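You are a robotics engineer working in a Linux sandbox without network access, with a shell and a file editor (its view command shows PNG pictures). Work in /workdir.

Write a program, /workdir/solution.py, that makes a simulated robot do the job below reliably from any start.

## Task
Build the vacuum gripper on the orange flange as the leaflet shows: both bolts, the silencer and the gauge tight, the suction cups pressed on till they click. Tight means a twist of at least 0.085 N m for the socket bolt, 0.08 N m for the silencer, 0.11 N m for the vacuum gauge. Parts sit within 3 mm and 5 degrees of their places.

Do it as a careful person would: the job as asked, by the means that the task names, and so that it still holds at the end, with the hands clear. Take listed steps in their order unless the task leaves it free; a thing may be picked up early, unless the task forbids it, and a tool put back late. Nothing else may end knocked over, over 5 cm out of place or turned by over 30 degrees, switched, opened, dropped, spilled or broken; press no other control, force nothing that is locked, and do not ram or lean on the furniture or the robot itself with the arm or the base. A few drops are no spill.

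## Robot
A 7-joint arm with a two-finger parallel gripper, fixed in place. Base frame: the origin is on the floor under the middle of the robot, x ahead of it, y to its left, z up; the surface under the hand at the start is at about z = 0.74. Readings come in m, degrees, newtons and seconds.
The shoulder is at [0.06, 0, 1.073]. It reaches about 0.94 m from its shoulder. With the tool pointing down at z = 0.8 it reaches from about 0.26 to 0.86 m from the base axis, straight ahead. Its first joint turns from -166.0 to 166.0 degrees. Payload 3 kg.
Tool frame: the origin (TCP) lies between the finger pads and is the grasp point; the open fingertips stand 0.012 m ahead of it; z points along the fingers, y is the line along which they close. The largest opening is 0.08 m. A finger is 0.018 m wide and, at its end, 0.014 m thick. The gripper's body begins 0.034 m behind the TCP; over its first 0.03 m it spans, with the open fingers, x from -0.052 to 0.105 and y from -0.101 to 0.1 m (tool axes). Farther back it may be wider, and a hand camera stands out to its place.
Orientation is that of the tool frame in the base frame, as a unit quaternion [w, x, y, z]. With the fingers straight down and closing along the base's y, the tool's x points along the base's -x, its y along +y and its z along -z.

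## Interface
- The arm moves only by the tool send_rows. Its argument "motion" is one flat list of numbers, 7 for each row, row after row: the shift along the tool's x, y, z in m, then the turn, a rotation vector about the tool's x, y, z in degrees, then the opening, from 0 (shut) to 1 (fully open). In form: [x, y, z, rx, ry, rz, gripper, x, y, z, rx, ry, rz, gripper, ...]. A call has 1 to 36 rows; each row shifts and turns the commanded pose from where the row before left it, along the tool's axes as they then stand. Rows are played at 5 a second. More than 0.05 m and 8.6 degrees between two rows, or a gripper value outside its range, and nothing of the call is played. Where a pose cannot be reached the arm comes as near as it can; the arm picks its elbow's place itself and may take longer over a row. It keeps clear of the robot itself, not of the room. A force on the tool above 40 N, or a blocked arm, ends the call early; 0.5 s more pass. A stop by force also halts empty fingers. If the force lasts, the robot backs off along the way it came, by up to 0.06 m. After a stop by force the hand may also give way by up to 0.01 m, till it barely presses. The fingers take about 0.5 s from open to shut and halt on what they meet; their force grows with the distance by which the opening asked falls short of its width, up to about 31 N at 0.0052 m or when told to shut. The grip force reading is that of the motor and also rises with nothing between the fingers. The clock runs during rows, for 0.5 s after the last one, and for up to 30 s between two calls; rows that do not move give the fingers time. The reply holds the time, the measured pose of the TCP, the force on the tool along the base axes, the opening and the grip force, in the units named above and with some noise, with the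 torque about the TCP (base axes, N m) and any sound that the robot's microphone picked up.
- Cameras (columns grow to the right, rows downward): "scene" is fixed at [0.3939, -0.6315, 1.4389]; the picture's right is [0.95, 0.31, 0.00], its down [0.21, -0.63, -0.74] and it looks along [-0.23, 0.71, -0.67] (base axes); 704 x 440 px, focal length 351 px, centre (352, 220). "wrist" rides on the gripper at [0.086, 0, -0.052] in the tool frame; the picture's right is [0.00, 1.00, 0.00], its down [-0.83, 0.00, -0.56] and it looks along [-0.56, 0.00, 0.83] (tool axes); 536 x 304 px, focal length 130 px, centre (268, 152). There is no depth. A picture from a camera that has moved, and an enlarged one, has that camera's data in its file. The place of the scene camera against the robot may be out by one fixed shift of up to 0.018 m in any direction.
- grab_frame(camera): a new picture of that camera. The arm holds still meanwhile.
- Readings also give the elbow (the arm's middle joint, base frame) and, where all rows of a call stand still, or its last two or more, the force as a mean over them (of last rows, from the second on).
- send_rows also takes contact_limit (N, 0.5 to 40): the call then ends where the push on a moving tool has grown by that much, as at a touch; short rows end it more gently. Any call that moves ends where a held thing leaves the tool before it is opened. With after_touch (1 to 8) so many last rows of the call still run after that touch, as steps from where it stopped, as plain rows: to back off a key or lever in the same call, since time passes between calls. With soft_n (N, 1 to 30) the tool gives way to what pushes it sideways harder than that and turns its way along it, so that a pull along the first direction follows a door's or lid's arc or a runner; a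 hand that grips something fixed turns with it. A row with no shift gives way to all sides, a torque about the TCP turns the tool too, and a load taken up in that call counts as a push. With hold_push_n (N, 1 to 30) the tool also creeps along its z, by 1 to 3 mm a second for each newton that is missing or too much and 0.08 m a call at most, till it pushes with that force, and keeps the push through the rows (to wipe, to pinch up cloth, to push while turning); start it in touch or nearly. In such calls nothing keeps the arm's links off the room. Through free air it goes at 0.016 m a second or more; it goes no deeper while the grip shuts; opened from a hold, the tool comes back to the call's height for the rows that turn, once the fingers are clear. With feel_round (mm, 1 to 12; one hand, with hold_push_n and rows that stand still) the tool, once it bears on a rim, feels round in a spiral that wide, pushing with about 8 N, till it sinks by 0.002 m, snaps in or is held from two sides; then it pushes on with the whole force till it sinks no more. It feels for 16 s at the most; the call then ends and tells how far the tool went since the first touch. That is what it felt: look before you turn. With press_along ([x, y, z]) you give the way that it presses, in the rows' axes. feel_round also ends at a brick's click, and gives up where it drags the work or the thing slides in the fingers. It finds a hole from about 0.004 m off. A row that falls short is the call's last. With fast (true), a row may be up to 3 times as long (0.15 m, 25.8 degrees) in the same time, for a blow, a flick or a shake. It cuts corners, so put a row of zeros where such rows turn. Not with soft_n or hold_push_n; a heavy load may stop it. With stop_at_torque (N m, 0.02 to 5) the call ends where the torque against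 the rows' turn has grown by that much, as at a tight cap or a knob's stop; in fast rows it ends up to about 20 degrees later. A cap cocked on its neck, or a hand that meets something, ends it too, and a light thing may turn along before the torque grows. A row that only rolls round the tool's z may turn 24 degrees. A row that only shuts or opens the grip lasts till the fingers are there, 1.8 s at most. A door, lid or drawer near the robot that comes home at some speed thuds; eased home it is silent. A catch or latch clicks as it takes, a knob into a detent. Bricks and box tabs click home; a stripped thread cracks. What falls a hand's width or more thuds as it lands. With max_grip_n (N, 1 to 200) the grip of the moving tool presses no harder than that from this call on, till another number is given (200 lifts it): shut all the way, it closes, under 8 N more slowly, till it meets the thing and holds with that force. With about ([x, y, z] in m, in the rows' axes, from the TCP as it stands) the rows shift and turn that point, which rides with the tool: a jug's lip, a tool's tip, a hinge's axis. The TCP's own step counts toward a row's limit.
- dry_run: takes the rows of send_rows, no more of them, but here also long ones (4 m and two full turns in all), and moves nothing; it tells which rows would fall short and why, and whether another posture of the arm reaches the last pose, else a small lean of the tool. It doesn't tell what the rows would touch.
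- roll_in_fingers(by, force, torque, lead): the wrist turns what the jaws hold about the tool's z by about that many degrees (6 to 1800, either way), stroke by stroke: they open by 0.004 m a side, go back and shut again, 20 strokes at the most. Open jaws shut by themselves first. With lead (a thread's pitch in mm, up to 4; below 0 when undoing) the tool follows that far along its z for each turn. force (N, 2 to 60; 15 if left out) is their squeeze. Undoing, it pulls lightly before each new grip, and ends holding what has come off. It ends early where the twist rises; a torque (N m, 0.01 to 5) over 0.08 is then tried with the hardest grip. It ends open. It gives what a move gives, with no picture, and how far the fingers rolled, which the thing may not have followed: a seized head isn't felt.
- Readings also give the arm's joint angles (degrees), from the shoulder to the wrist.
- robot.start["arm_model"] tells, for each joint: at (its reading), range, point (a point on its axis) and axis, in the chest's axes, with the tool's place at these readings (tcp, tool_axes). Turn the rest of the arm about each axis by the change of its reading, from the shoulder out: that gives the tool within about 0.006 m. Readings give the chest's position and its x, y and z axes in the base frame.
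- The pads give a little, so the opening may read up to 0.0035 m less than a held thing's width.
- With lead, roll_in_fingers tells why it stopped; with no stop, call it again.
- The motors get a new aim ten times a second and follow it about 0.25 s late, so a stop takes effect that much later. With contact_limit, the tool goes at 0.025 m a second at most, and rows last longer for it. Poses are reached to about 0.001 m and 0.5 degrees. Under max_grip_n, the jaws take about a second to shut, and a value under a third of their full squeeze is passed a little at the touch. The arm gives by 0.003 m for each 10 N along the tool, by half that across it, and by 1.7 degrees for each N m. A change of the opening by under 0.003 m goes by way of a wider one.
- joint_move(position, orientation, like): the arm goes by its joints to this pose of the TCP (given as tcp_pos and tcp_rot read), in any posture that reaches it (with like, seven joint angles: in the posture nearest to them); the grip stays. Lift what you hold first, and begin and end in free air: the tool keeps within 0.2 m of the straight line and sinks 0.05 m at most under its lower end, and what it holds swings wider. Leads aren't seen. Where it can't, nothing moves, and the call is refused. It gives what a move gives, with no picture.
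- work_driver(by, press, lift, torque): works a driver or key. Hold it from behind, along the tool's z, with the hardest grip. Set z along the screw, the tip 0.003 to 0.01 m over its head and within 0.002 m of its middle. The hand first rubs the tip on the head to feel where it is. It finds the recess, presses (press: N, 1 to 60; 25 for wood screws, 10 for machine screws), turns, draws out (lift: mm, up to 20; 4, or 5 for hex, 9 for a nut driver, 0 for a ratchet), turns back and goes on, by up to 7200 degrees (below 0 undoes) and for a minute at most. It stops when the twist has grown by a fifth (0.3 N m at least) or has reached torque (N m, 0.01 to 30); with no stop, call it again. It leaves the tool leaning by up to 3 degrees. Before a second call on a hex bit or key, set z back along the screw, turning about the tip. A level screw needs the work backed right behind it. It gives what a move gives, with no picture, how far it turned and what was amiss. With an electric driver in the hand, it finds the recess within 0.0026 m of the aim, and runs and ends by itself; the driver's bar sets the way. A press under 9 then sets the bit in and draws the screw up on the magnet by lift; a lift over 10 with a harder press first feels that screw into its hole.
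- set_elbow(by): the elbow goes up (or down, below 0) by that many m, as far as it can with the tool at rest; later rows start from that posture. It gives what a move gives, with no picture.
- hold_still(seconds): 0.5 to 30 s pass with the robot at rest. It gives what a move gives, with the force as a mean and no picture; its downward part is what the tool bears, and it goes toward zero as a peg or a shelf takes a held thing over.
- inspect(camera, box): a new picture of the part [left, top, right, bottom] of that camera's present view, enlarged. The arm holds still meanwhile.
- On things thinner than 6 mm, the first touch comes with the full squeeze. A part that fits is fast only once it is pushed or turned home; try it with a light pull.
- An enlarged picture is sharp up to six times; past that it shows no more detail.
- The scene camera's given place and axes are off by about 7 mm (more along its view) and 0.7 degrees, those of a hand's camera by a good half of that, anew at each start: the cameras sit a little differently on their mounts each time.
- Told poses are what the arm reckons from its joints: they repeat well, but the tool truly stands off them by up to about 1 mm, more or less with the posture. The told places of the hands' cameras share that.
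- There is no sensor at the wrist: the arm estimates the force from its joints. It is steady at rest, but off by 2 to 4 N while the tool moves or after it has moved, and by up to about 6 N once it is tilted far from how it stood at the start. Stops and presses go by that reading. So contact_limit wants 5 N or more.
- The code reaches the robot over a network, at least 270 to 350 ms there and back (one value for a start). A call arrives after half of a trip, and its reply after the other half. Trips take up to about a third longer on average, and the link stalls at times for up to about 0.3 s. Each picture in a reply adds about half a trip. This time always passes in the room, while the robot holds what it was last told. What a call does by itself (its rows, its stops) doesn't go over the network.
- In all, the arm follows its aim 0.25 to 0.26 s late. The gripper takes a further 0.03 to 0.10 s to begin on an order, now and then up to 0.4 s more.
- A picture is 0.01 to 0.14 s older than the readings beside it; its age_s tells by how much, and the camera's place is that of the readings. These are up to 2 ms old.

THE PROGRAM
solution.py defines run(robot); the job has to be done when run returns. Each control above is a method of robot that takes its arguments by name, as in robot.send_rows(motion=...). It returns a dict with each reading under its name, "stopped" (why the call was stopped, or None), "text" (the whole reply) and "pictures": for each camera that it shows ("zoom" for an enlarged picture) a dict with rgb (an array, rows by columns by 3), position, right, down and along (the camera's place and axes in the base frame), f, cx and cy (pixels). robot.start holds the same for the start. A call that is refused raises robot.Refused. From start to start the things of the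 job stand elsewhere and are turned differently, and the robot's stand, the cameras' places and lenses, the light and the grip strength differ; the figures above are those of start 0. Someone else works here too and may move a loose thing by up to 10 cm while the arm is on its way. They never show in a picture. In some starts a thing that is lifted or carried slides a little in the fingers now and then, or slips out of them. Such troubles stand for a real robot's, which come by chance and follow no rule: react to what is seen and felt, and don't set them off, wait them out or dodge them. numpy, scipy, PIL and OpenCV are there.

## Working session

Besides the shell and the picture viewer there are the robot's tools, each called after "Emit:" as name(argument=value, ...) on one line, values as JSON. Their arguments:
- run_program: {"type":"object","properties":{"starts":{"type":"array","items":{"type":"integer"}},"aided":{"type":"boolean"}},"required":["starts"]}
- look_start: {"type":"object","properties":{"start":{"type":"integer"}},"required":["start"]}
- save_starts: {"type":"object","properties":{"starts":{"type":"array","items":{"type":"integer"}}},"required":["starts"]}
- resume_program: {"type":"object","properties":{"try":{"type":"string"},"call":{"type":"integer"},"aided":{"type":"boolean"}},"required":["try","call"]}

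Start 0 reads:
t: 0.0
tcp_pos: [0.3056, 0.4168, 1.013]
tcp_rot: [0.0, 0.0, 1.0, -0.001]
wrist_force: [0.0, 0.0, 0.0]
moment: [0.0, 0.0, 0.0]
width: 0.0801
grasp_force: 0.1
joint angles: [59.3, -6.7, 0.2, 135.5, -0.1, 51.2, 59.5]
elbow: [0.0829, 0.039, 1.396]
chest position: [0.0, 0.0001, 1.073]
chest axes: [[1.0, 0.0, 0.0], [0.0, 1.0, 0.0], [0.0, 0.0, 1.0]]
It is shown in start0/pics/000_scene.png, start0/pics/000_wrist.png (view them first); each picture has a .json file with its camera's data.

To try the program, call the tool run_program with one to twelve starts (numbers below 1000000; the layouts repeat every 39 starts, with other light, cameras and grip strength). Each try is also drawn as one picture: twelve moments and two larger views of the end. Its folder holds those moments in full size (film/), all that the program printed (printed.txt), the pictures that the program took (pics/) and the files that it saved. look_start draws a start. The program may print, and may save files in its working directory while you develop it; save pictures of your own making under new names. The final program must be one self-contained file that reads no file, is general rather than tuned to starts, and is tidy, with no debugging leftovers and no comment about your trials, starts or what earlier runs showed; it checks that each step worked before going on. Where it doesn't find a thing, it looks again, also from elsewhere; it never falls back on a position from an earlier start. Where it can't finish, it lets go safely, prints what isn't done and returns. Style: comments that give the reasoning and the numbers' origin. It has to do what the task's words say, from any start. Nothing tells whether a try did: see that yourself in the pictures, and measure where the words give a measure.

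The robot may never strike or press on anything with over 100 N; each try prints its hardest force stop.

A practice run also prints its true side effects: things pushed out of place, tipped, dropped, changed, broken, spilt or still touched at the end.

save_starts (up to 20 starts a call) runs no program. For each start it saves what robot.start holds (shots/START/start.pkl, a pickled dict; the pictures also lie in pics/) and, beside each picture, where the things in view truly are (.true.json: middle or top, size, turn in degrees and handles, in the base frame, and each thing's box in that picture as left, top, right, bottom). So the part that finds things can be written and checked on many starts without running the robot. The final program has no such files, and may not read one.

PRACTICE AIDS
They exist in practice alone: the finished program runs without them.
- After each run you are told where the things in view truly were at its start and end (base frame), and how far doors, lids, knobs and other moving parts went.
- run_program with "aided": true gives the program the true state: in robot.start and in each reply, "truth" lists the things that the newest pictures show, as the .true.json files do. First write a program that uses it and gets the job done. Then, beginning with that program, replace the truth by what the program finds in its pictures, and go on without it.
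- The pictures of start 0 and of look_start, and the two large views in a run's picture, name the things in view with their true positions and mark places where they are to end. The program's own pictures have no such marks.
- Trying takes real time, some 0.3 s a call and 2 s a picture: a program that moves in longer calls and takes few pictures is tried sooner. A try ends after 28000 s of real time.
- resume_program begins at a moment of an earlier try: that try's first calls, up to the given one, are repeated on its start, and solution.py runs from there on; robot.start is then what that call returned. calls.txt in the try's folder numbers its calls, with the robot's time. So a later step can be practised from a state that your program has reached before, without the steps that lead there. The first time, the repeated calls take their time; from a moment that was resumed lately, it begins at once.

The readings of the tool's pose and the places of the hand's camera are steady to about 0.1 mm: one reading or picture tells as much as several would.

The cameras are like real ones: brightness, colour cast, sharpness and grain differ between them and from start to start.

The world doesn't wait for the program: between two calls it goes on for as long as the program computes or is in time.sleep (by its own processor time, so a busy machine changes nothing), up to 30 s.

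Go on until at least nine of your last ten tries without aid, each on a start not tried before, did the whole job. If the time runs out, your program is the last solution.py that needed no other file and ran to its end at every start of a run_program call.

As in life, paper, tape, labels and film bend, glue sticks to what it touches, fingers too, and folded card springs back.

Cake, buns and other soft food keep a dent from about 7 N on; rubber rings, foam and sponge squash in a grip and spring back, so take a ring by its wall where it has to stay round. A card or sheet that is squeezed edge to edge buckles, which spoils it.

```bash
cd /workdir; ls -laR . | head -50; cat start0/pics/*.json; nproc; free -g; python3 -c "import cv2, scipy, numpy; print(cv2.__version__, scipy.__version__, numpy.__version__)"
```

```text
.:
total 16
drwxr-xr-x  4 agent agent 4096 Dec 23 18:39 .
drwxr-xr-x 22 root  root  4096 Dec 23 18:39 ..
drwxr-xr-x  2 agent agent 4096 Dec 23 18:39 pics
drwxr-xr-x  3 agent agent 4096 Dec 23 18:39 start0

./pics:
total 8
drwxr-xr-x 2 agent agent 4096 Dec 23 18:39 .
drwxr-xr-x 4 agent agent 4096 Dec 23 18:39 ..

./start0:
total 12
drwxr-xr-x 3 agent agent 4096 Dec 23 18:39 .
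drwxr-xr-x 4 agent agent 4096 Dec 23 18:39 ..
drwxr-xr-x 2 agent agent 4096 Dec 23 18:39 pics

./start0/pics:
total 684
drwxr-xr-x 2 agent agent   4096 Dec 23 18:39 .
drwxr-xr-x 3 agent agent   4096 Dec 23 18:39 ..
-rw-r--r-- 1 agent agent    196 Jan  1  1970 000_scene.json
-rw-r--r-- 1 agent agent 454721 Jan  1  1970 000_scene.png
-rw-r--r-- 1 agent agent    196 Jan  1  1970 000_wrist.json
-rw-r--r-- 1 agent agent 223111 Jan  1  1970 000_wrist.png
{"position": [0.3939, -0.6315, 1.4389], "right": [0.9497, 0.3132, 0.0], "down": [0.2092, -0.6344, -0.7441], "along": [-0.233, 0.7067, -0.668], "f": 351.1, "cx": 352.0, "cy": 220.0, "age_s": 0.058}{"position": [0.2195, 0.4168, 1.0652], "right": [0.0002, 1.0, -0.0004], "down": [0.8268, 0.0001, 0.5626], "along": [0.5626, -0.0004, -0.8268], "f": 130.1, "cx": 268.0, "cy": 152.0, "age_s": 0.025}2
               total        used        free      shared  buff/cache   available
Mem:               3           0           3           0           0           3
Swap:              0           0           0
4.12.0 1.16.1 2.3.5
```

View /workdir/start0/pics/000_scene.png

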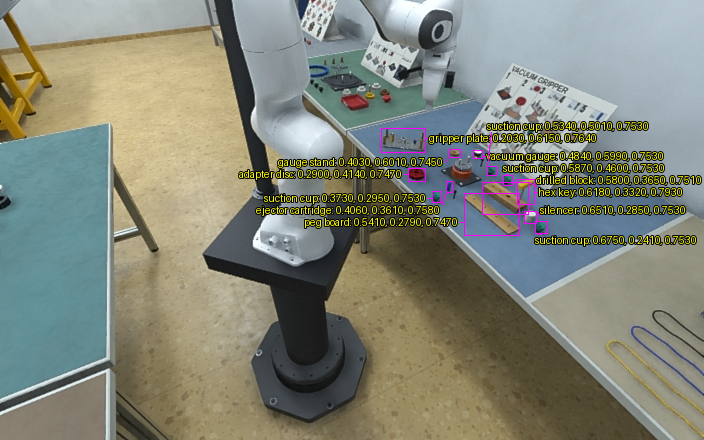

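View /workdir/start0/pics/000_wrist.png

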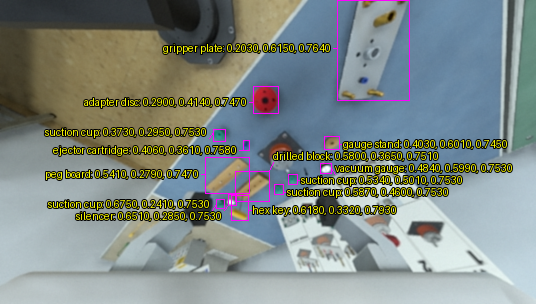

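Emit:
save_starts(starts=[0,1,2,3,4,5,6,7,8,9,10,11,12,13,14,15,16,17,18,19])

```text
shots/0: start.pkl, pics/000_scene.true.json, pics/000_wrist.true.json
shots/1: start.pkl, pics/000_scene.true.json, pics/000_wrist.true.json
shots/2: start.pkl, pics/000_scene.true.json, pics/000_wrist.true.json
shots/3: start.pkl, pics/000_scene.true.json, pics/000_wrist.true.json
shots/4: start.pkl, pics/000_scene.true.json, pics/000_wrist.true.json
shots/5: start.pkl, pics/000_scene.true.json, pics/000_wrist.true.json
shots/6: start.pkl, pics/000_scene.true.json, pics/000_wrist.true.json
shots/7: start.pkl, pics/000_scene.true.json, pics/000_wrist.true.json
shots/8: start.pkl, pics/000_scene.true.json, pics/000_wrist.true.json
shots/9: start.pkl, pics/000_scene.true.json, pics/000_wrist.true.json
shots/10: start.pkl, pics/000_scene.true.json, pics/000_wrist.true.json
shots/11: start.pkl, pics/000_scene.true.json, pics/000_wrist.true.json
shots/12: start.pkl, pics/000_scene.true.json, pics/000_wrist.true.json
shots/13: start.pkl, pics/000_scene.true.json, pics/000_wrist.true.json
shots/14: start.pkl, pics/000_scene.true.json, pics/000_wrist.true.json
shots/15: start.pkl, pics/000_scene.true.json, pics/000_wrist.true.json
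shots/16: start.pkl, pics/000_scene.true.json, pics/000_wrist.true.json
shots/17: start.pkl, pics/000_scene.true.json, pics/000_wrist.true.json
shots/18: start.pkl, pics/000_scene.true.json, pics/000_wrist.true.json
shots/19: start.pkl, pics/000_scene.true.json, pics/000_wrist.true.json
```

```bash
cd /workdir; ls -R shots/0; cat shots/0/pics/000_scene.true.json; echo; cat shots/0/pics/000_wrist.true.json; python3 -c "
import pickle
d=pickle.load(open('shots/0/start.pkl','rb'))
for k,v in d.items():
    if k!='pictures': print(k,':',v)
for k,v in d['pictures'].items(): print(k,{a:(b if a!='rgb' else b.shape) for a,b in v.items()})
"
```

```text
shots/0:
pics
start.pkl

shots/0/pics:
000_scene.json
000_scene.png
000_scene.true.json
000_wrist.json
000_wrist.png
000_wrist.true.json
{"time_s": 0.0, "things": [{"name": "adapter disc", "centre": [0.29, 0.414, 0.747], "size": [0.057, 0.057, 0.014], "yaw": 4.0, "tilt": 0, "foot_top_z": [0.74, 0.754], "box": [408, 168, 425, 181]}, {"name": "gripper plate", "centre": [0.203, 0.615, 0.764], "size": [0.168, 0.082, 0.047], "yaw": -175.0, "tilt": 0, "foot_top_z": [0.74, 0.787], "box": [381, 128, 425, 152]}, {"name": "ejector cartridge", "centre": [0.406, 0.361, 0.758], "size": [0.012, 0.012, 0.036], "yaw": 82.0, "tilt": 0, "foot_top_z": [0.74, 0.776], "box": [446, 181, 452, 192]}, {"name": "silencer", "centre": [0.651, 0.285, 0.753], "size": [0.026, 0.026, 0.027], "yaw": -34.0, "tilt": 0, "foot_top_z": [0.74, 0.767], "box": [524, 211, 536, 223]}, {"name": "vacuum gauge", "centre": [0.484, 0.599, 0.753], "size": [0.029, 0.029, 0.027], "yaw": -88.0, "tilt": 0, "foot_top_z": [0.74, 0.767], "box": [473, 150, 482, 158]}, {"name": "suction cup", "centre": [0.587, 0.46, 0.753], "size": [0.03, 0.03, 0.026], "yaw": -172.0, "tilt": 0, "foot_top_z":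 [0.74, 0.766], "box": [503, 175, 512, 185]}, {"name": "suction cup", "centre": [0.373, 0.295, 0.753], "size": [0.03, 0.03, 0.026], "yaw": 32.0, "tilt": 0, "foot_top_z": [0.74, 0.766], "box": [432, 191, 441, 202]}, {"name": "suction cup", "centre": [0.534, 0.501, 0.753], "size": [0.03, 0.03, 0.026], "yaw": 110.0, "tilt": 0, "foot_top_z": [0.74, 0.766], "box": [487, 166, 496, 175]}, {"name": "suction cup", "centre": [0.675, 0.241, 0.753], "size": [0.03, 0.03, 0.026], "yaw": -49.0, "tilt": 0, "foot_top_z": [0.74, 0.766], "box": [535, 221, 547, 233]}, {"name": "gauge stand", "centre": [0.403, 0.601, 0.745], "size": [0.038, 0.038, 0.01], "yaw": -45.0, "tilt": 0, "foot_top_z": [0.74, 0.75], "box": [449, 149, 460, 157]}, {"name": "hex key", "centre": [0.618, 0.332, 0.793], "size": [0.018, 0.056, 0.096], "yaw": -41.0, "tilt": 0, "foot_top_z": [0.745, 0.841], "box": [517, 179, 534, 204]}, {"name": "peg board", "centre": [0.541, 0.279, 0.747], "size": [0.19, 0.044, 0.015], "yaw": -45.0, "tilt": 0, "foot_top_z": [0.74, 0.755], "box": [464, 193, 519, 235]}, {"name": "drilled block", "centre": [0.58, 0.365, 0.751], "size": [0.136, 0.048, 0.022], "yaw": -41.0, "tilt": 0, "foot_top_z": [0.74, 0.762], "box": [482, 182, 528, 214]}]}
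{"time_s": 0.0, "things": [{"name": "adapter disc", "centre": [0.29, 0.414, 0.747], "size": [0.057, 0.057, 0.014], "yaw": 4.0, "tilt": 0, "foot_top_z": [0.74, 0.754], "box": [253, 86, 278, 113]}, {"name": "gripper plate", "centre": [0.203, 0.615, 0.764], "size": [0.168, 0.082, 0.047], "yaw": -175.0, "tilt": 0, "foot_top_z": [0.74, 0.787], "box": [337, 0, 409, 100]}, {"name": "ejector cartridge", "centre": [0.406, 0.361, 0.758], "size": [0.012, 0.012, 0.036], "yaw": 82.0, "tilt": 0, "foot_top_z": [0.74, 0.776], "box": [243, 140, 249, 150]}, {"name": "silencer", "centre": [0.651, 0.285, 0.753], "size": [0.026, 0.026, 0.027], "yaw": -34.0, "tilt": 0, "foot_top_z": [0.74, 0.767], "box": [228, 194, 236, 205]}, {"name": "vacuum gauge", "centre": [0.484, 0.599, 0.753], "size": [0.029, 0.029, 0.027], "yaw": -88.0, "tilt": 0, "foot_top_z": [0.74, 0.767], "box": [320, 163, 331, 173]}, {"name": "suction cup", "centre": [0.587, 0.46, 0.753], "size": [0.03, 0.03, 0.026], "yaw": -172.0, "tilt": 0, "foot_top_z": [0.74, 0.766], "box": [274, 184, 283, 194]}, {"name": "suction cup", "centre": [0.373, 0.295, 0.753], "size": [0.03, 0.03, 0.026], "yaw": 32.0, "tilt": 0, "foot_top_z": [0.74, 0.766], "box": [213, 129, 225, 141]}, {"name": "suction cup", "centre": [0.534, 0.501, 0.753], "size": [0.03, 0.03, 0.026], "yaw": 110.0, "tilt": 0, "foot_top_z": [0.74, 0.766], "box": [288, 174, 297, 184]}, {"name": "suction cup", "centre": [0.675, 0.241, 0.753], "size": [0.03, 0.03, 0.026], "yaw": -49.0, "tilt": 0, "foot_top_z": [0.74, 0.766], "box": [216, 199, 224, 208]}, {"name": "gauge stand", "centre": [0.403, 0.601, 0.745], "size": [0.038, 0.038, 0.01], "yaw": -45.0, "tilt": 0, "foot_top_z": [0.74, 0.75], "box": [324, 136, 339, 149]}, {"name": "hex key", "centre": [0.618, 0.332, 0.793], "size": [0.018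, 0.056, 0.096], "yaw": -41.0, "tilt": 0, "foot_top_z": [0.745, 0.841], "box": [231, 195, 248, 220]}, {"name": "peg board", "centre": [0.541, 0.279, 0.747], "size": [0.19, 0.044, 0.015], "yaw": -45.0, "tilt": 0, "foot_top_z": [0.74, 0.755], "box": [205, 157, 249, 193]}, {"name": "drilled block", "centre": [0.58, 0.365, 0.751], "size": [0.136, 0.048, 0.022], "yaw": -41.0, "tilt": 0, "foot_top_z": [0.74, 0.762], "box": [235, 171, 269, 201]}]}stopped : None
text : t: 0.0
tcp_pos: [0.3056, 0.4168, 1.013]
tcp_rot: [0.0, 0.0, 1.0, -0.001]
wrist_force: [0.0, 0.0, 0.0]
moment: [0.0, 0.0, 0.0]
width: 0.0801
grasp_force: 0.1
joint angles: [59.3, -6.7, 0.2, 135.5, -0.1, 51.2, 59.5]
elbow: [0.0829, 0.039, 1.396]
chest position: [0.0, 0.0001, 1.073]
chest axes: [[1.0, 0.0, 0.0], [0.0, 1.0, 0.0], [0.0, 0.0, 1.0]]
t : 0.0
tcp_pos : [0.3056, 0.4168, 1.013]
tcp_rot : [0.0, 0.0, 1.0, -0.001]
wrist_force : [0.0, 0.0, 0.0]
moment : [0.0, 0.0, 0.0]
width : 0.0801
grasp_force : 0.1
joint angles : [59.3, -6.7, 0.2, 135.5, -0.1, 51.2, 59.5]
elbow : [0.0829, 0.039, 1.396]
chest position : [0.0, 0.0001, 1.073]
chest axes : [[1.0, 0.0, 0.0], [0.0, 1.0, 0.0], [0.0, 0.0, 1.0]]
arm_model : {'at': [59.32, -6.7, 0.16, 135.51, -0.07, 51.23, 59.53], 'range': [[-164.0, 164.0], [-99.0, 99.0], [-164.0, 164.0], [6.0, 174.0], [-164.0, 164.0], [-33.0, 179.0], [-209.0, 119.0]], 'point': [[0.06, 0.0, 0.0], [0.06, 0.0, 0.0], [0.0412, -0.0317, 0.3138], [0.0828, 0.0389, 0.3235], [0.2611, 0.3412, 0.1471], [0.2611, 0.3412, 0.1471], [0.3058, 0.4169, 0.04]], 'axis': [[0.0, 0.0, 1.0], [-0.86, 0.5102, 0.0], [-0.0595, -0.1003, 0.9932], [-0.8615, 0.5078, -0.0003], [0.3959, 0.6712, -0.6267], [-0.8618, 0.5072, -0.0013], [0.0008, -0.0012, -1.0]], 'slides': [False, False, False, False, False, False, False], 'tcp': [0.3058, 0.4168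, -0.06], 'tool_axes': [[-1.0, 0.0001, -0.0008], [0.0001, 1.0, -0.0012], [0.0008, -0.0012, -1.0]]}
scene {'position': array([ 0.3939, -0.6315,  1.4389]), 'right': array([0.9497, 0.3132, 0.    ]), 'down': array([ 0.2092, -0.6344, -0.7441]), 'along': array([-0.233 ,  0.7067, -0.668 ]), 'f': 351.1, 'cx': 352.0, 'cy': 220.0, 'age_s': 0.058, 'rgb': (440, 704, 3)}
wrist {'position': array([0.2195, 0.4168, 1.0652]), 'right': array([ 2.e-04,  1.e+00, -4.e-04]), 'down': array([8.268e-01, 1.000e-04, 5.626e-01]), 'along': array([ 5.626e-01, -4.000e-04, -8.268e-01]), 'f': 130.1, 'cx': 268.0, 'cy': 152.0, 'age_s': 0.025, 'rgb': (304, 536, 3)}
```

Emit:
save_starts(starts=[20,21,22,23,24,25,26,27,28,29,30,31,32,33,34,35,36,37,38])

```text
shots/20: start.pkl, pics/000_scene.true.json, pics/000_wrist.true.json
shots/21: start.pkl, pics/000_scene.true.json, pics/000_wrist.true.json
shots/22: start.pkl, pics/000_scene.true.json, pics/000_wrist.true.json
shots/23: start.pkl, pics/000_scene.true.json, pics/000_wrist.true.json
shots/24: start.pkl, pics/000_scene.true.json, pics/000_wrist.true.json
shots/25: start.pkl, pics/000_scene.true.json, pics/000_wrist.true.json
shots/26: start.pkl, pics/000_scene.true.json, pics/000_wrist.true.json
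shots/27: start.pkl, pics/000_scene.true.json, pics/000_wrist.true.json
shots/28: start.pkl, pics/000_scene.true.json, pics/000_wrist.true.json
shots/29: start.pkl, pics/000_scene.true.json, pics/000_wrist.true.json
shots/30: start.pkl, pics/000_scene.true.json, pics/000_wrist.true.json
shots/31: start.pkl, pics/000_scene.true.json, pics/000_wrist.true.json
shots/32: start.pkl, pics/000_scene.true.json, pics/000_wrist.true.json
shots/33: start.pkl, pics/000_scene.true.json, pics/000_wrist.true.json
shots/34: start.pkl, pics/000_scene.true.json, pics/000_wrist.true.json
shots/35: start.pkl, pics/000_scene.true.json, pics/000_wrist.true.json
shots/36: start.pkl, pics/000_scene.true.json, pics/000_wrist.true.json
shots/37: start.pkl, pics/000_scene.true.json, pics/000_wrist.true.json
shots/38: start.pkl, pics/000_scene.true.json, pics/000_wrist.true.json
```

```bash
cd /workdir; python3 -c "
import pickle,json,numpy as np
for s in range(39):
    d=pickle.load(open(f'shots/{s}/start.pkl','rb'))
    t=json.load(open(f'shots/{s}/pics/000_scene.true.json'))['things']
    w=json.load(open(f'shots/{s}/pics/000_wrist.true.json'))['things']
    print(s,d['tcp_pos'],d['tcp_rot'],d['chest position'],d['pictures']['wrist']['f'],d['pictures']['wrist']['rgb'].shape,d['pictures']['scene']['f'],d['pictures']['scene']['position'],len(t),len(w), t[0]['foot_top_z'])
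"
python3 -c "
from PIL import Image
ims=[Image.open(f'/workdir/shots/{s}/pics/000_wrist.png') for s in range(12)]
W,H=ims[0].size
o=Image.new('RGB',(W*3,H*4))
for i,im in enumerate(ims): o.paste(im,((i%3)*W,(i//3)*H))
o.save('/tmp/w.png')
ims=[Image.open(f'/workdir/shots/{s}/pics/000_scene.png') for s in range(6)]
W,H=ims[0].size
o=Image.new('RGB',(W*2,H*3))
for i,im in enumerate(ims): o.paste(im,((i%2)*W,(i//2)*H))
o.save('/tmp/s.png')
"
```

```text
0 [0.3056, 0.4168, 1.013] [0.0, 0.0, 1.0, -0.001] [0.0, 0.0001, 1.073] 130.1 (304, 536, 3) 351.1 [ 0.3939 -0.6315  1.4389] 13 13 [0.74, 0.754]
1 [0.4725, 0.2051, 1.1049] [0.0, 0.0, 1.0, 0.001] [-0.0, -0.0001, 1.0729] 130.1 (304, 536, 3) 318.2 [0.2316 0.4941 1.4338] 12 12 [0.74, 0.754]
2 [0.3684, 0.4219, 1.0172] [0.0, 0.0, 1.0, 0.0] [-0.0, 0.0001, 1.073] 130.1 (304, 536, 3) 275.5 [ 0.2107 -0.6271  1.4477] 16 16 [0.74, 0.754]
3 [0.3406, -0.1576, 1.0399] [0.0, 0.0, 1.0, 0.0] [0.0002, 0.0001, 1.073] 130.1 (304, 536, 3) 235.9 [ 0.067  -0.5093  1.4388] 11 11 [0.74, 0.754]
4 [0.1849, 0.3538, 1.0442] [0.0, 0.0, 1.0, 0.0] [0.0, 0.0001, 1.073] 130.1 (304, 536, 3) 320.0 [0.4011 0.4999 1.4303] 10 10 [0.74, 0.754]
5 [0.1947, 0.4286, 1.0743] [0.001, 0.001, 1.0, 0.001] [-0.0001, 0.0, 1.073] 130.1 (304, 536, 3) 298.6 [0.0508 0.6452 1.4307] 13 13 [0.74, 0.754]
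6 [0.4685, -0.0389, 1.0316] [0.0, 0.0, 1.0, 0.0] [0.0, 0.0, 1.073] 130.1 (304, 536, 3) 263.6 [ 0.24   -0.4855  1.288 ] 10 10 [0.74, 0.754]
7 [0.5108, 0.2007, 1.0319] [0.0, 0.0, 1.0, 0.0] [-0.0, -0.0, 1.0731] 130.1 (304, 536, 3) 273.5 [0.4068 0.4999 1.4311] 12 12 [0.74, 0.754]
8 [0.2027, 0.516, 1.0716] [0.0, 0.0, 1.0, -0.001] [0.0002, 0.0, 1.0729] 130.1 (304, 536, 3) 303.9 [ 0.3981 -0.4785  1.4416] 13 13 [0.74, 0.754]
9 [0.3312, 0.3898, 1.0918] [0.0, 0.0, 1.0, 0.0] [0.0001, -0.0001, 1.0731] 130.1 (304, 536, 3) 323.4 [0.2292 0.6331 1.2787] 13 13 [0.74, 0.754]
10 [0.4011, 0.0846, 1.012] [0.0, 0.0, 1.0, 0.0] [0.0002, -0.0002, 1.0729] 130.1 (304, 536, 3) 313.8 [0.0675 0.6442 1.2778] 14 14 [0.74, 0.754]
11 [0.4576, 0.2277, 1.0515] [0.0, 0.0, 1.0, 0.0] [0.0001, -0.0001, 1.0729] 130.1 (304, 536, 3) 242.0 [0.0692 0.6559 1.4397] 13 13 [0.74, 0.754]
12 [0.4299, 0.0428, 1.0513] [0.0, -0.001, 1.0, 0.0] [-0.0, -0.0, 1.0731] 130.1 (304, 536, 3) 323.6 [0.0567 0.6361 1.4353] 12 12 [0.74, 0.754]
13 [0.4119, 0.3792, 1.0177] [0.0, 0.0, 1.0, 0.0] [-0.0001, -0.0001, 1.0729] 130.1 (304, 536, 3) 235.9 [0.2364 0.6491 1.436 ] 15 15 [0.74, 0.754]
14 [0.3505, 0.4365, 1.0647] [0.0, 0.0, 1.0, 0.0] [0.0001, -0.0002, 1.0729] 130.1 (304, 536, 3) 355.1 [ 0.2185 -0.6261  1.4458] 10 10 [0.74, 0.754]
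15 [0.4213, 0.0999, 1.0445] [-0.001, 0.003, 1.0, 0.002] [-0.0001, 0.0, 1.0729] 130.1 (304, 536, 3) 235.9 [0.0533 0.4969 1.4306] 12 12 [0.74, 0.754]
16 [0.3598, 0.4288, 1.0494] [0.0, 0.0, 1.0, 0.0] [-0.0, -0.0001, 1.0732] 130.1 (304, 536, 3) 290.4 [0.0666 0.6532 1.2765] 16 16 [0.74, 0.754]
17 [0.3562, 0.3293, 1.0882] [0.0, 0.0, 1.0, 0.0] [-0.0, -0.0001, 1.0728] 130.1 (304, 536, 3) 242.5 [0.2259 0.6341 1.2765] 14 14 [0.74, 0.754]
18 [0.4784, 0.0803, 1.0856] [0.0, 0.0, 1.0, -0.001] [0.0001, 0.0002, 1.0728] 130.1 (304, 536, 3) 291.4 [0.2327 0.4977 1.4337] 10 10 [0.74, 0.754]
19 [0.4775, -0.087, 1.0992] [0.0, 0.0, 1.0, 0.0] [-0.0, 0.0001, 1.0731] 130.1 (304, 536, 3) 321.0 [ 0.0682 -0.6386  1.4415] 10 10 [0.74, 0.754]
20 [0.3481, 0.3564, 1.0704] [0.0, 0.002, 1.0, 0.001] [0.0, 0.0001, 1.0729] 130.1 (304, 536, 3) 305.5 [ 0.2105 -0.4783  1.4452] 13 13 [0.74, 0.754]
21 [0.4671, -0.1977, 1.0162] [0.0, 0.001, 1.0, 0.0] [0.0001, -0.0001, 1.0729] 130.1 (304, 536, 3) 275.7 [0.0745 0.4967 1.2879] 12 12 [0.74, 0.754]
22 [0.0716, 0.368, 1.018] [0.0, 0.0, 1.0, 0.0] [0.0001, -0.0, 1.0731] 130.1 (304, 536, 3) 235.9 [0.2167 0.6452 1.2709] 11 11 [0.74, 0.754]
23 [0.282, 0.3582, 1.0304] [0.0, 0.0, 1.0, 0.0] [-0.0001, 0.0002, 1.0729] 130.1 (304, 536, 3) 343.4 [0.2329 0.6419 1.2751] 13 13 [0.74, 0.754]
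24 [0.2373, 0.3694, 1.0606] [-0.001, 0.001, 1.0, 0.0] [0.0, -0.0001, 1.073] 130.1 (304, 536, 3) 306.8 [0.2269 0.6366 1.435 ] 11 11 [0.74, 0.754]
25 [0.0147, 0.4156, 1.0249] [-0.001, 0.003, 1.0, 0.0] [0.0001, -0.0001, 1.0732] 130.1 (304, 536, 3) 289.8 [0.3956 0.4959 1.4309] 10 10 [0.74, 0.754]
26 [0.4099, 0.2603, 1.0975] [0.0, 0.002, 1.0, 0.0] [-0.0, 0.0001, 1.0732] 130.1 (304, 536, 3) 327.8 [ 0.4122 -0.4864  1.4378] 11 11 [0.74, 0.754]
27 [0.3964, 0.28, 1.0238] [0.0, 0.0, 1.0, 0.0] [0.0002, 0.0001, 1.073] 130.1 (304, 536, 3) 248.4 [0.2308 0.6432 1.2736] 12 12 [0.74, 0.754]
28 [0.1472, 0.3545, 1.0968] [0.0, 0.0, 1.0, 0.0] [-0.0001, -0.0001, 1.073] 130.1 (304, 536, 3) 301.3 [0.397  0.6394 1.4327] 11 11 [0.74, 0.754]
29 [0.4005, 0.274, 1.0168] [0.0, 0.0, 1.0, 0.0] [0.0002, -0.0001, 1.0729] 130.1 (304, 536, 3) 276.8 [ 0.0439 -0.4835  1.4371] 12 12 [0.74, 0.754]
30 [0.3072, 0.4385, 1.1172] [0.0, 0.0, 1.0, 0.0] [0.0, -0.0001, 1.073] 130.1 (304, 536, 3) 235.9 [0.057  0.6365 1.2751] 13 13 [0.74, 0.754]
31 [0.4018, -0.1332, 1.0198] [-0.001, 0.0, 1.0, 0.001] [-0.0001, -0.0, 1.0729] 130.1 (304, 536, 3) 264.6 [ 0.2254 -0.6261  1.2874] 11 11 [0.74, 0.754]
32 [0.2926, -0.3119, 1.0107] [0.0, 0.0, 1.0, 0.001] [-0.0, -0.0, 1.0728] 130.1 (304, 536, 3) 260.3 [ 0.4106 -0.6377  1.2759] 10 10 [0.74, 0.754]
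33 [0.4296, 0.0091, 1.0195] [-0.001, 0.0, 1.0, -0.001] [0.0001, 0.0001, 1.073] 130.1 (304, 536, 3) 263.9 [ 0.4123 -0.6324  1.4416] 11 11 [0.74, 0.754]
34 [0.4195, 0.1546, 1.1122] [0.001, 0.0, 1.0, -0.002] [-0.0001, -0.0, 1.073] 130.1 (304, 536, 3) 240.0 [ 0.382  -0.6319  1.4506] 13 13 [0.74, 0.754]
35 [0.0992, 0.3888, 1.0504] [0.0, 0.0, 1.0, 0.0] [-0.0, -0.0001, 1.073] 130.1 (304, 536, 3) 262.9 [0.3946 0.4904 1.4327] 10 10 [0.74, 0.754]
36 [0.2345, 0.4555, 1.0621] [0.0, 0.0, 1.0, 0.0] [0.0001, 0.0, 1.0733] 130.1 (304, 536, 3) 238.6 [0.3894 0.6402 1.2746] 12 12 [0.74, 0.754]
37 [0.4782, 0.0801, 1.0902] [0.0, 0.0, 1.0, 0.0] [0.0001, 0.0, 1.0729] 130.1 (304, 536, 3) 251.9 [0.0637 0.6378 1.2777] 10 10 [0.74, 0.754]
38 [0.533, -0.0536, 1.116] [0.0, 0.0, 1.0, 0.0] [-0.0001, 0.0, 1.0731] 130.1 (304, 536, 3) 340.9 [0.0658 0.6388 1.4388] 13 13 [0.74, 0.754]
```

View /tmp/w.png

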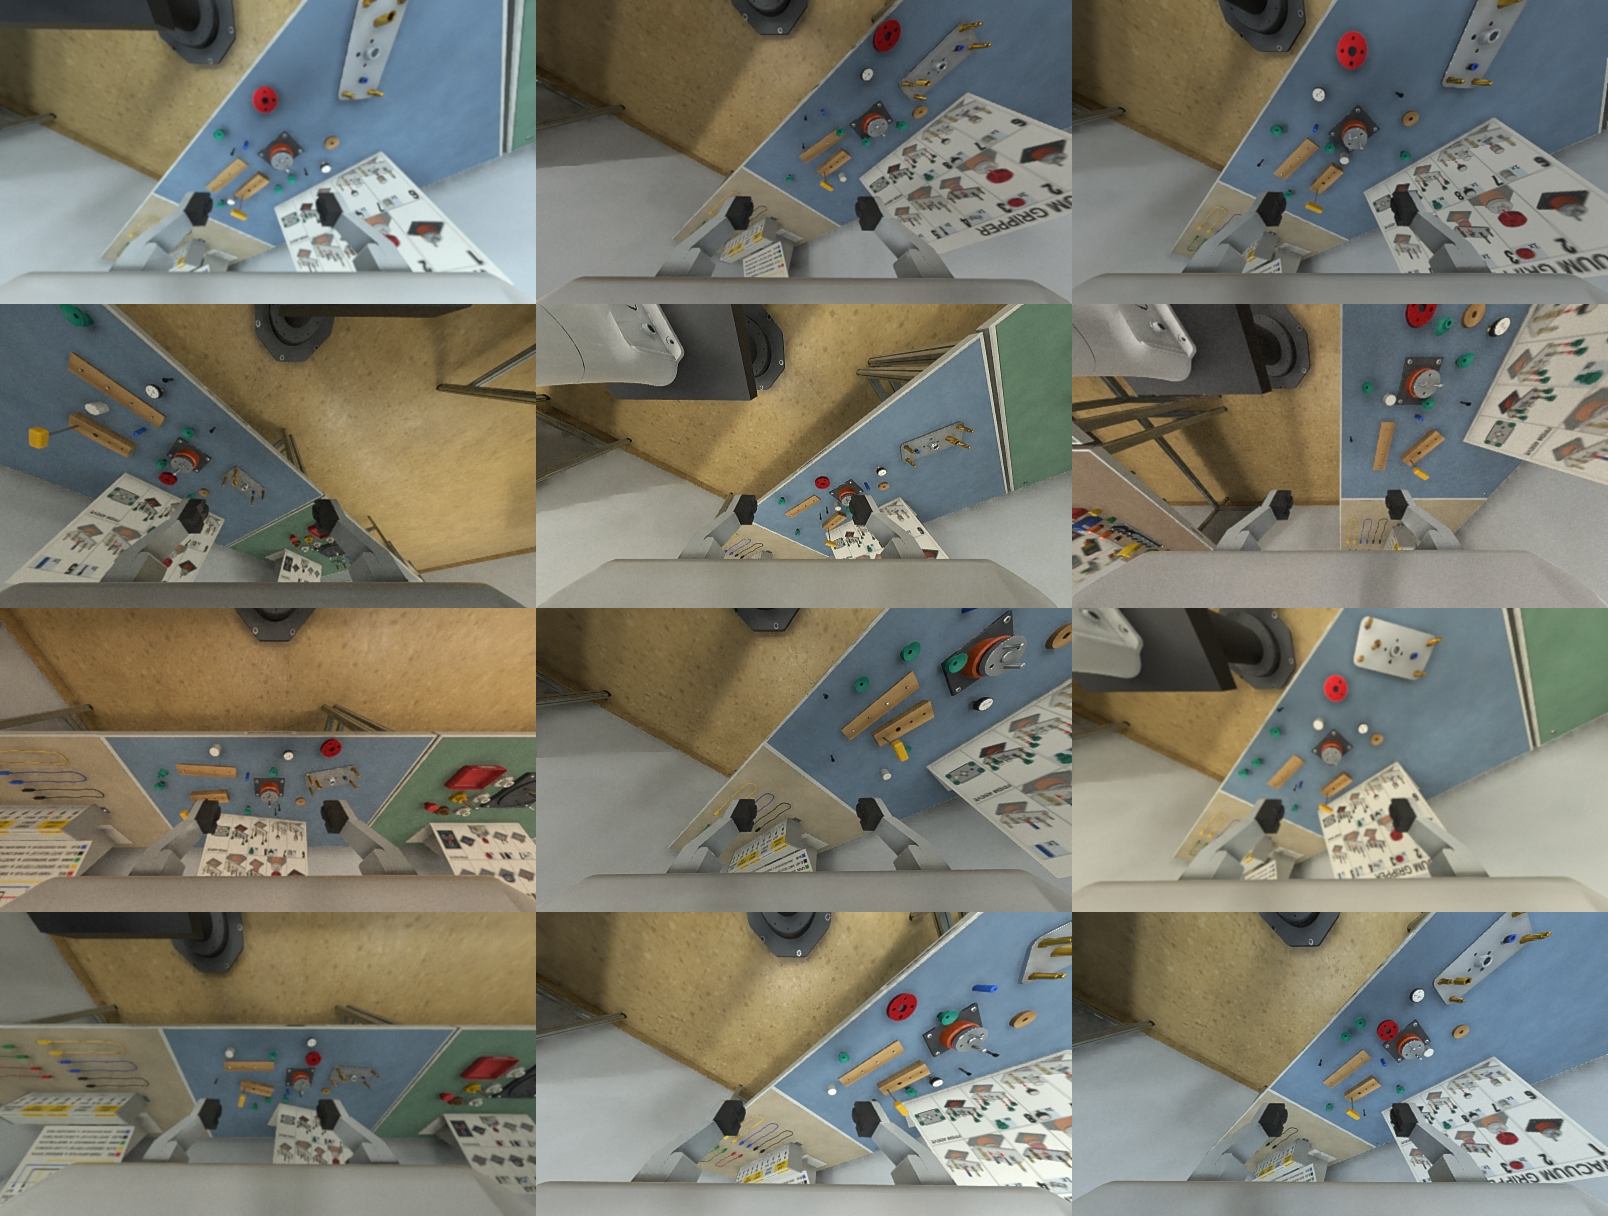

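View /tmp/s.png

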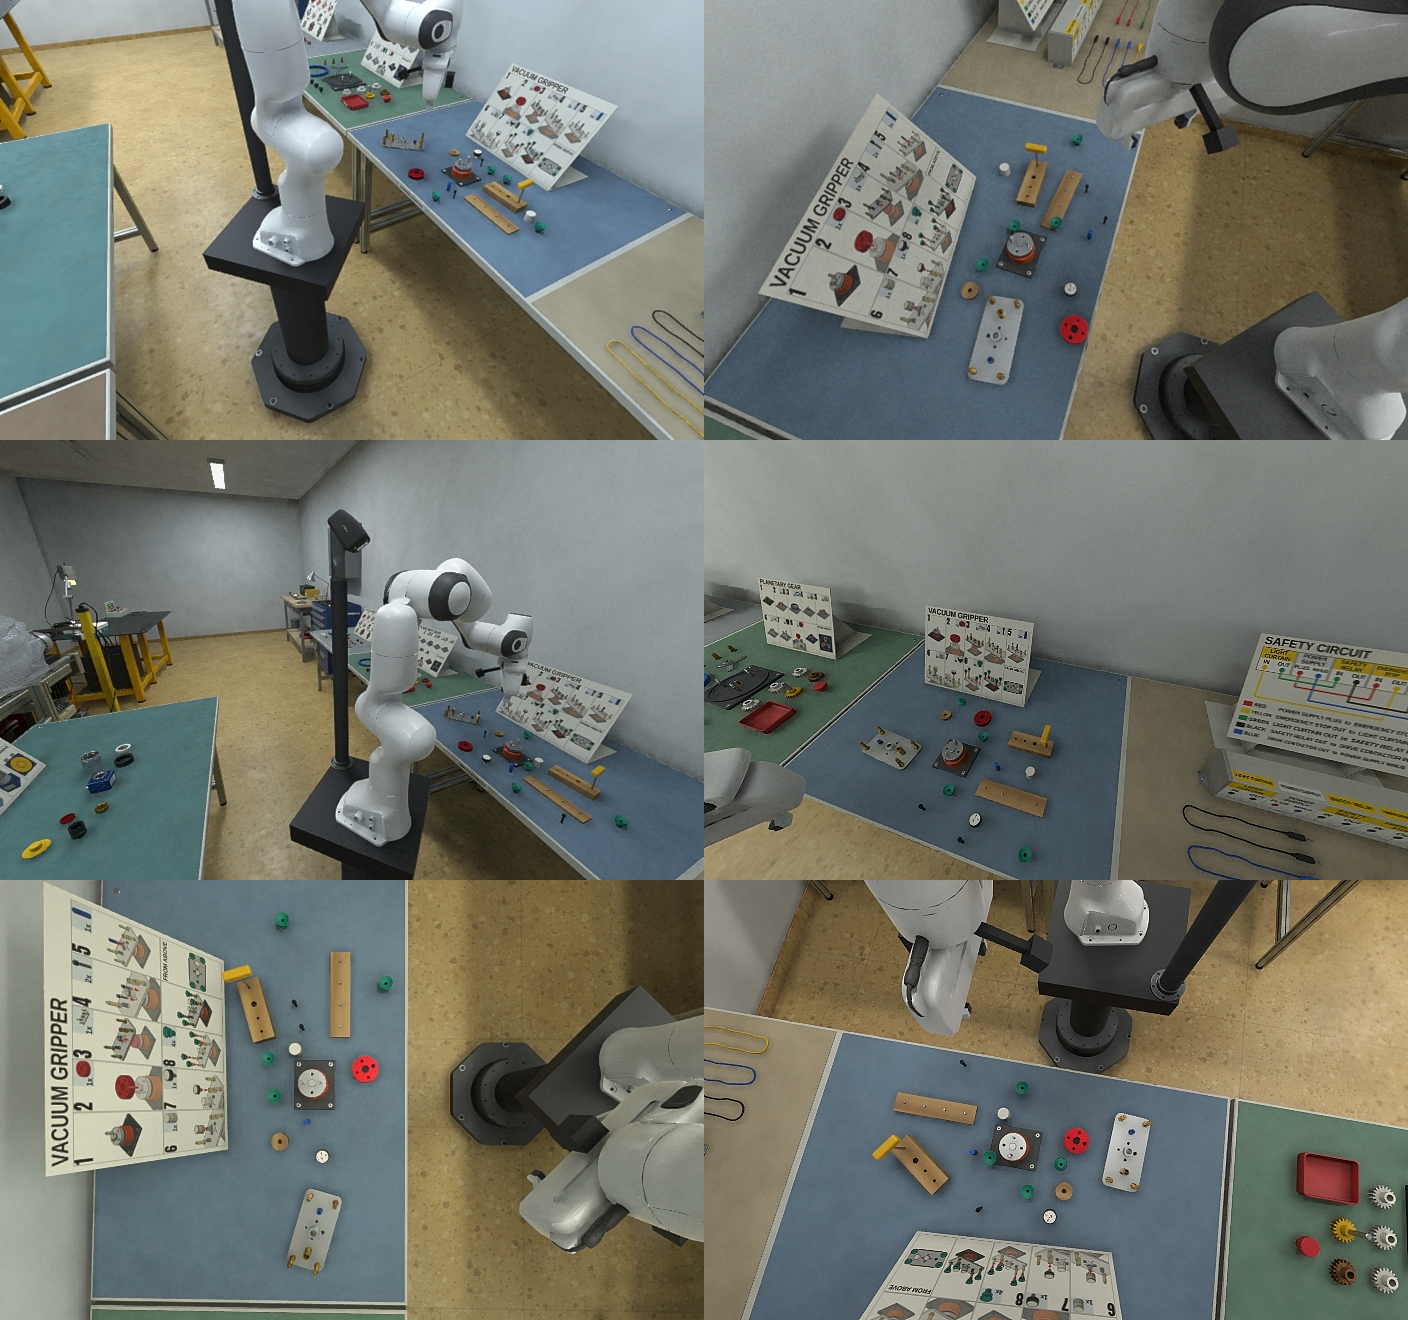

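```bash
cd /workdir; cat > solution.py <<'EOF'
import numpy as np, json
from PIL import Image
def run(robot):
    print(json.dumps(robot.start.get('truth')))
    def z(cam,box,name):
        r=robot.inspect(camera=cam,box=box)
        p=r['pictures']['zoom']
        print(name,p['rgb'].shape,p['f'],p['cx'],p['cy'],r['t'], r['text'])
        Image.fromarray(p['rgb']).save(name+'.png')
    z('scene',[40,0,240,300],'all')
    for i,(l,t) in enumerate([(60,190),(60,110),(60,30),(140,170),(140,110),(140,60)]):
        z('scene',[l,t,l+100,t+100],f'leaf{i}')
    z('scene',[280,170,350,240],'flange')
    z('scene',[270,300,360,400],'plate')
    z('scene',[210,60,360,180],'tools')
EOF
```

```text
(no output)
```

Emit:
run_program(starts=[4], aided=true)

```text
start 4: the program crashed; ended at 0 s after 1 calls; force stops 0; side effects: none; picture: runs/003_start4/film.png
truly, at the start (base frame, m): adapter disc middle [0.455, 0.428, 0.747], turned 157.0 degrees; gripper plate middle [0.285, 0.752, 0.764], turned 119.0 degrees; ejector cartridge middle [0.462, 0.599, 0.758], turned 83.0 degrees; socket bolt middle [0.664, 0.436, 0.756], turned -27.0 degrees; silencer middle [0.591, 0.506, 0.753], turned 27.0 degrees; vacuum gauge middle [0.386, 0.625, 0.753], turned 18.0 degrees; suction cup middle [0.55, 0.608, 0.753], turned -124.0 degrees; suction cup middle [0.813, 0.327, 0.753], turned -172.0 degrees; suction cup middle [0.617, 0.561, 0.753], turned 128.0 degrees; suction cup middle [0.555, 0.266, 0.753], turned 91.0 degrees
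truly, at the end (base frame, m): adapter disc middle [0.455, 0.428, 0.747], turned 157.0 degrees; gripper plate middle [0.285, 0.752, 0.764], turned 119.0 degrees; ejector cartridge middle [0.462, 0.599, 0.758], turned 83.0 degrees; socket bolt middle [0.664, 0.436, 0.756], turned -27.0 degrees; socket bolt middle [0.615, 0.462, 0.756], turned -168.0 degrees; silencer middle [0.591, 0.506, 0.753], turned 27.0 degrees; vacuum gauge middle [0.386, 0.625, 0.753], turned 18.0 degrees; suction cup middle [0.55, 0.608, 0.753], turned -124.0 degrees; suction cup middle [0.813, 0.327, 0.753], turned -172.0 degrees; suction cup middle [0.617, 0.561, 0.753], turned 128.0 degrees; suction cup middle [0.555, 0.266, 0.753], turned 91.0 degrees
[{"name": "adapter disc", "centre": [0.455, 0.428, 0.747], "size": [0.057, 0.057, 0.014], "yaw": 157.0, "tilt": 0, "foot_top_z": [0.74, 0.754]}, {"name": "gripper plate", "centre": [0.285, 0.752, 0.764], "size": [0.168, 0.082, 0.047], "yaw": 119.0, "tilt": 0, "foot_top_z": [0.74, 0.787]}, {"name": "ejector cartridge", "centre": [0.462, 0.599, 0.758], "size": [0.012, 0.012, 0.036], "yaw": 83.0, "tilt": 0, "foot_top_z": [0.74, 0.776]}, {"name": "socket bolt", "centre": [0.664, 0.436, 0.756], "size": [0.01, 0.01, 0.032], "yaw": -27.0, "tilt": 0, "foot_top_z": [0.74, 0.772]}, {"name": "silencer", "centre": [0.591, 0.506, 0.753], "size": [0.026, 0.026, 0.027], "yaw": 27.0, "tilt": 0, "foot_top_z": [0.74, 0.767]}, {"name": "vacuum gauge", "centre": [0.386, 0.625, 0.753], "size": [0.029, 0.029, 0.027], "yaw": 18.0, "tilt": 0, "foot_top_z": [0.74, 0.767]}, {"name": "suction cup", "centre": [0.55, 0.608, 0.753], "size": [0.03, 0.03, 0.026], "yaw": -124.0, "tilt": 0, "foot_top_z": [0.74, 0.766]}, {"name": "suction cup", "centre": [0.813, 0.327, 0.753],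 "size": [0.03, 0.03, 0.026], "yaw": -172.0, "tilt": 0, "foot_top_z": [0.74, 0.766]}, {"name": "suction cup", "centre": [0.617, 0.561, 0.753], "size": [0.03, 0.03, 0.026], "yaw": 128.0, "tilt": 0, "foot_top_z": [0.74, 0.766]}, {"name": "suction cup", "centre": [0.555, 0.266, 0.753], "size": [0.03, 0.03, 0.026], "yaw": 91.0, "tilt": 0, "foot_top_z": [0.74, 0.766]}]
Traceback (most recent call last):
  File "solution.py", line 10, in run
    z('scene',[40,0,240,300],'all')
    ~^^^^^^^^^^^^^^^^^^^^^^^^^^^^^^
  File "solution.py", line 8, in z
    print(name,p['rgb'].shape,p['f'],p['cx'],p['cy'],r['t'], r['text'])
                                                     ~^^^^^
KeyError: 't'
```

```bash
cd /workdir; sed -i "s/,r\['t'\], r\['text'\]/, r['text']/" solution.py; ls -R runs | head -30
```

```text
runs:
003_start4

runs/003_start4:
calls.txt
film
film.png
pics
printed.txt
solution.py

runs/003_start4/film:
00_0s.png
01_0s.png
02_0s.png
03_0s.png
04_0s.png
05_0s.png
06_0s.png
07_0s.png
08_0s.png
09_0s.png
10_0s.png
11_0s.png

runs/003_start4/pics:
000_scene.json
000_scene.png
000_wrist.json
000_wrist.png
```

Emit:
run_program(starts=[4])

```text
start 4: the program ran to its end; ended at 6 s after 10 calls; force stops 0; side effects: none; picture: runs/004_start4/film.png
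truly, at the start (base frame, m): adapter disc middle [0.455, 0.428, 0.747], turned 157.0 degrees; gripper plate middle [0.285, 0.752, 0.764], turned 119.0 degrees; ejector cartridge middle [0.462, 0.599, 0.758], turned 83.0 degrees; socket bolt middle [0.664, 0.436, 0.756], turned -27.0 degrees; silencer middle [0.591, 0.506, 0.753], turned 27.0 degrees; vacuum gauge middle [0.386, 0.625, 0.753], turned 18.0 degrees; suction cup middle [0.55, 0.608, 0.753], turned -124.0 degrees; suction cup middle [0.813, 0.327, 0.753], turned -172.0 degrees; suction cup middle [0.617, 0.561, 0.753], turned 128.0 degrees; suction cup middle [0.555, 0.266, 0.753], turned 91.0 degrees
truly, at the end (base frame, m): adapter disc middle [0.455, 0.428, 0.747], turned 157.0 degrees; gripper plate middle [0.285, 0.752, 0.764], turned 119.0 degrees; ejector cartridge middle [0.462, 0.599, 0.758], turned 83.0 degrees; socket bolt middle [0.664, 0.436, 0.756], turned -27.0 degrees; socket bolt middle [0.615, 0.462, 0.756], turned -168.0 degrees; silencer middle [0.591, 0.506, 0.753], turned 27.0 degrees; vacuum gauge middle [0.386, 0.625, 0.753], turned 18.0 degrees; suction cup middle [0.55, 0.608, 0.753], turned -124.0 degrees; suction cup middle [0.813, 0.327, 0.753], turned -172.0 degrees; suction cup middle [0.617, 0.561, 0.753], turned 128.0 degrees; suction cup middle [0.555, 0.266, 0.753], turned 91.0 degrees
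null
all (440, 704, 3) 469.4 516.3 322.7 1.47 times; it has an f, cx and cy of its own
leaf0 (440, 704, 3) 1408.2 1416.8 132.0 4.40 times; it has an f, cx and cy of its own
leaf1 (440, 704, 3) 1408.2 1416.8 484.0 4.40 times; it has an f, cx and cy of its own
leaf2 (440, 704, 3) 1408.2 1416.8 836.0 4.40 times; it has an f, cx and cy of its own
leaf3 (440, 704, 3) 1408.2 1064.8 220.0 4.40 times; it has an f, cx and cy of its own
leaf4 (440, 704, 3) 1408.2 1064.8 484.0 4.40 times; it has an f, cx and cy of its own
leaf5 (440, 704, 3) 1408.2 1064.8 704.0 4.40 times; it has an f, cx and cy of its own
flange (440, 704, 3) 2011.6 584.6 314.3 6.29 times; it has an f, cx and cy of its own
plate (440, 704, 3) 1408.2 514.8 -352.0 4.40 times; it has an f, cx and cy of its own
tools (440, 704, 3) 1173.5 597.7 586.7 3.67 times; it has an f, cx and cy of its own
```

```bash
cd /workdir/runs/004_start4; ls . pics; python3 -c "
from PIL import Image
ims=[Image.open(f'leaf{i}.png').crop((100,0,604,440)).rotate(-90,expand=True) for i in range(6)]
W,H=ims[0].size
o=Image.new('RGB',(W*3,H*2))
for i,im in enumerate(ims): o.paste(im,((i%3)*W,(i//3)*H))
o.save('/tmp/a.png')
ims=[Image.open(f'{n}.png') for n in ['flange','plate','tools','all']]
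W,H=ims[0].size
o=Image.new('RGB',(W*2,H*2))
for i,im in enumerate(ims): o.paste(im,((i%2)*W,(i//2)*H))
o.save('/tmp/b.png')
"
```

```text
.:
all.png
calls.txt
film
film.png
flange.png
leaf0.png
leaf1.png
leaf2.png
leaf3.png
leaf4.png
leaf5.png
pics
plate.png
printed.txt
solution.py
tools.png

pics:
000_scene.json
000_scene.png
000_wrist.json
000_wrist.png
001_zoom.json
001_zoom.png
002_zoom.json
002_zoom.png
003_zoom.json
003_zoom.png
004_zoom.json
004_zoom.png
005_zoom.json
005_zoom.png
006_zoom.json
006_zoom.png
007_zoom.json
007_zoom.png
008_zoom.json
008_zoom.png
009_zoom.json
009_zoom.png
011_zoom.json
011_zoom.png
```

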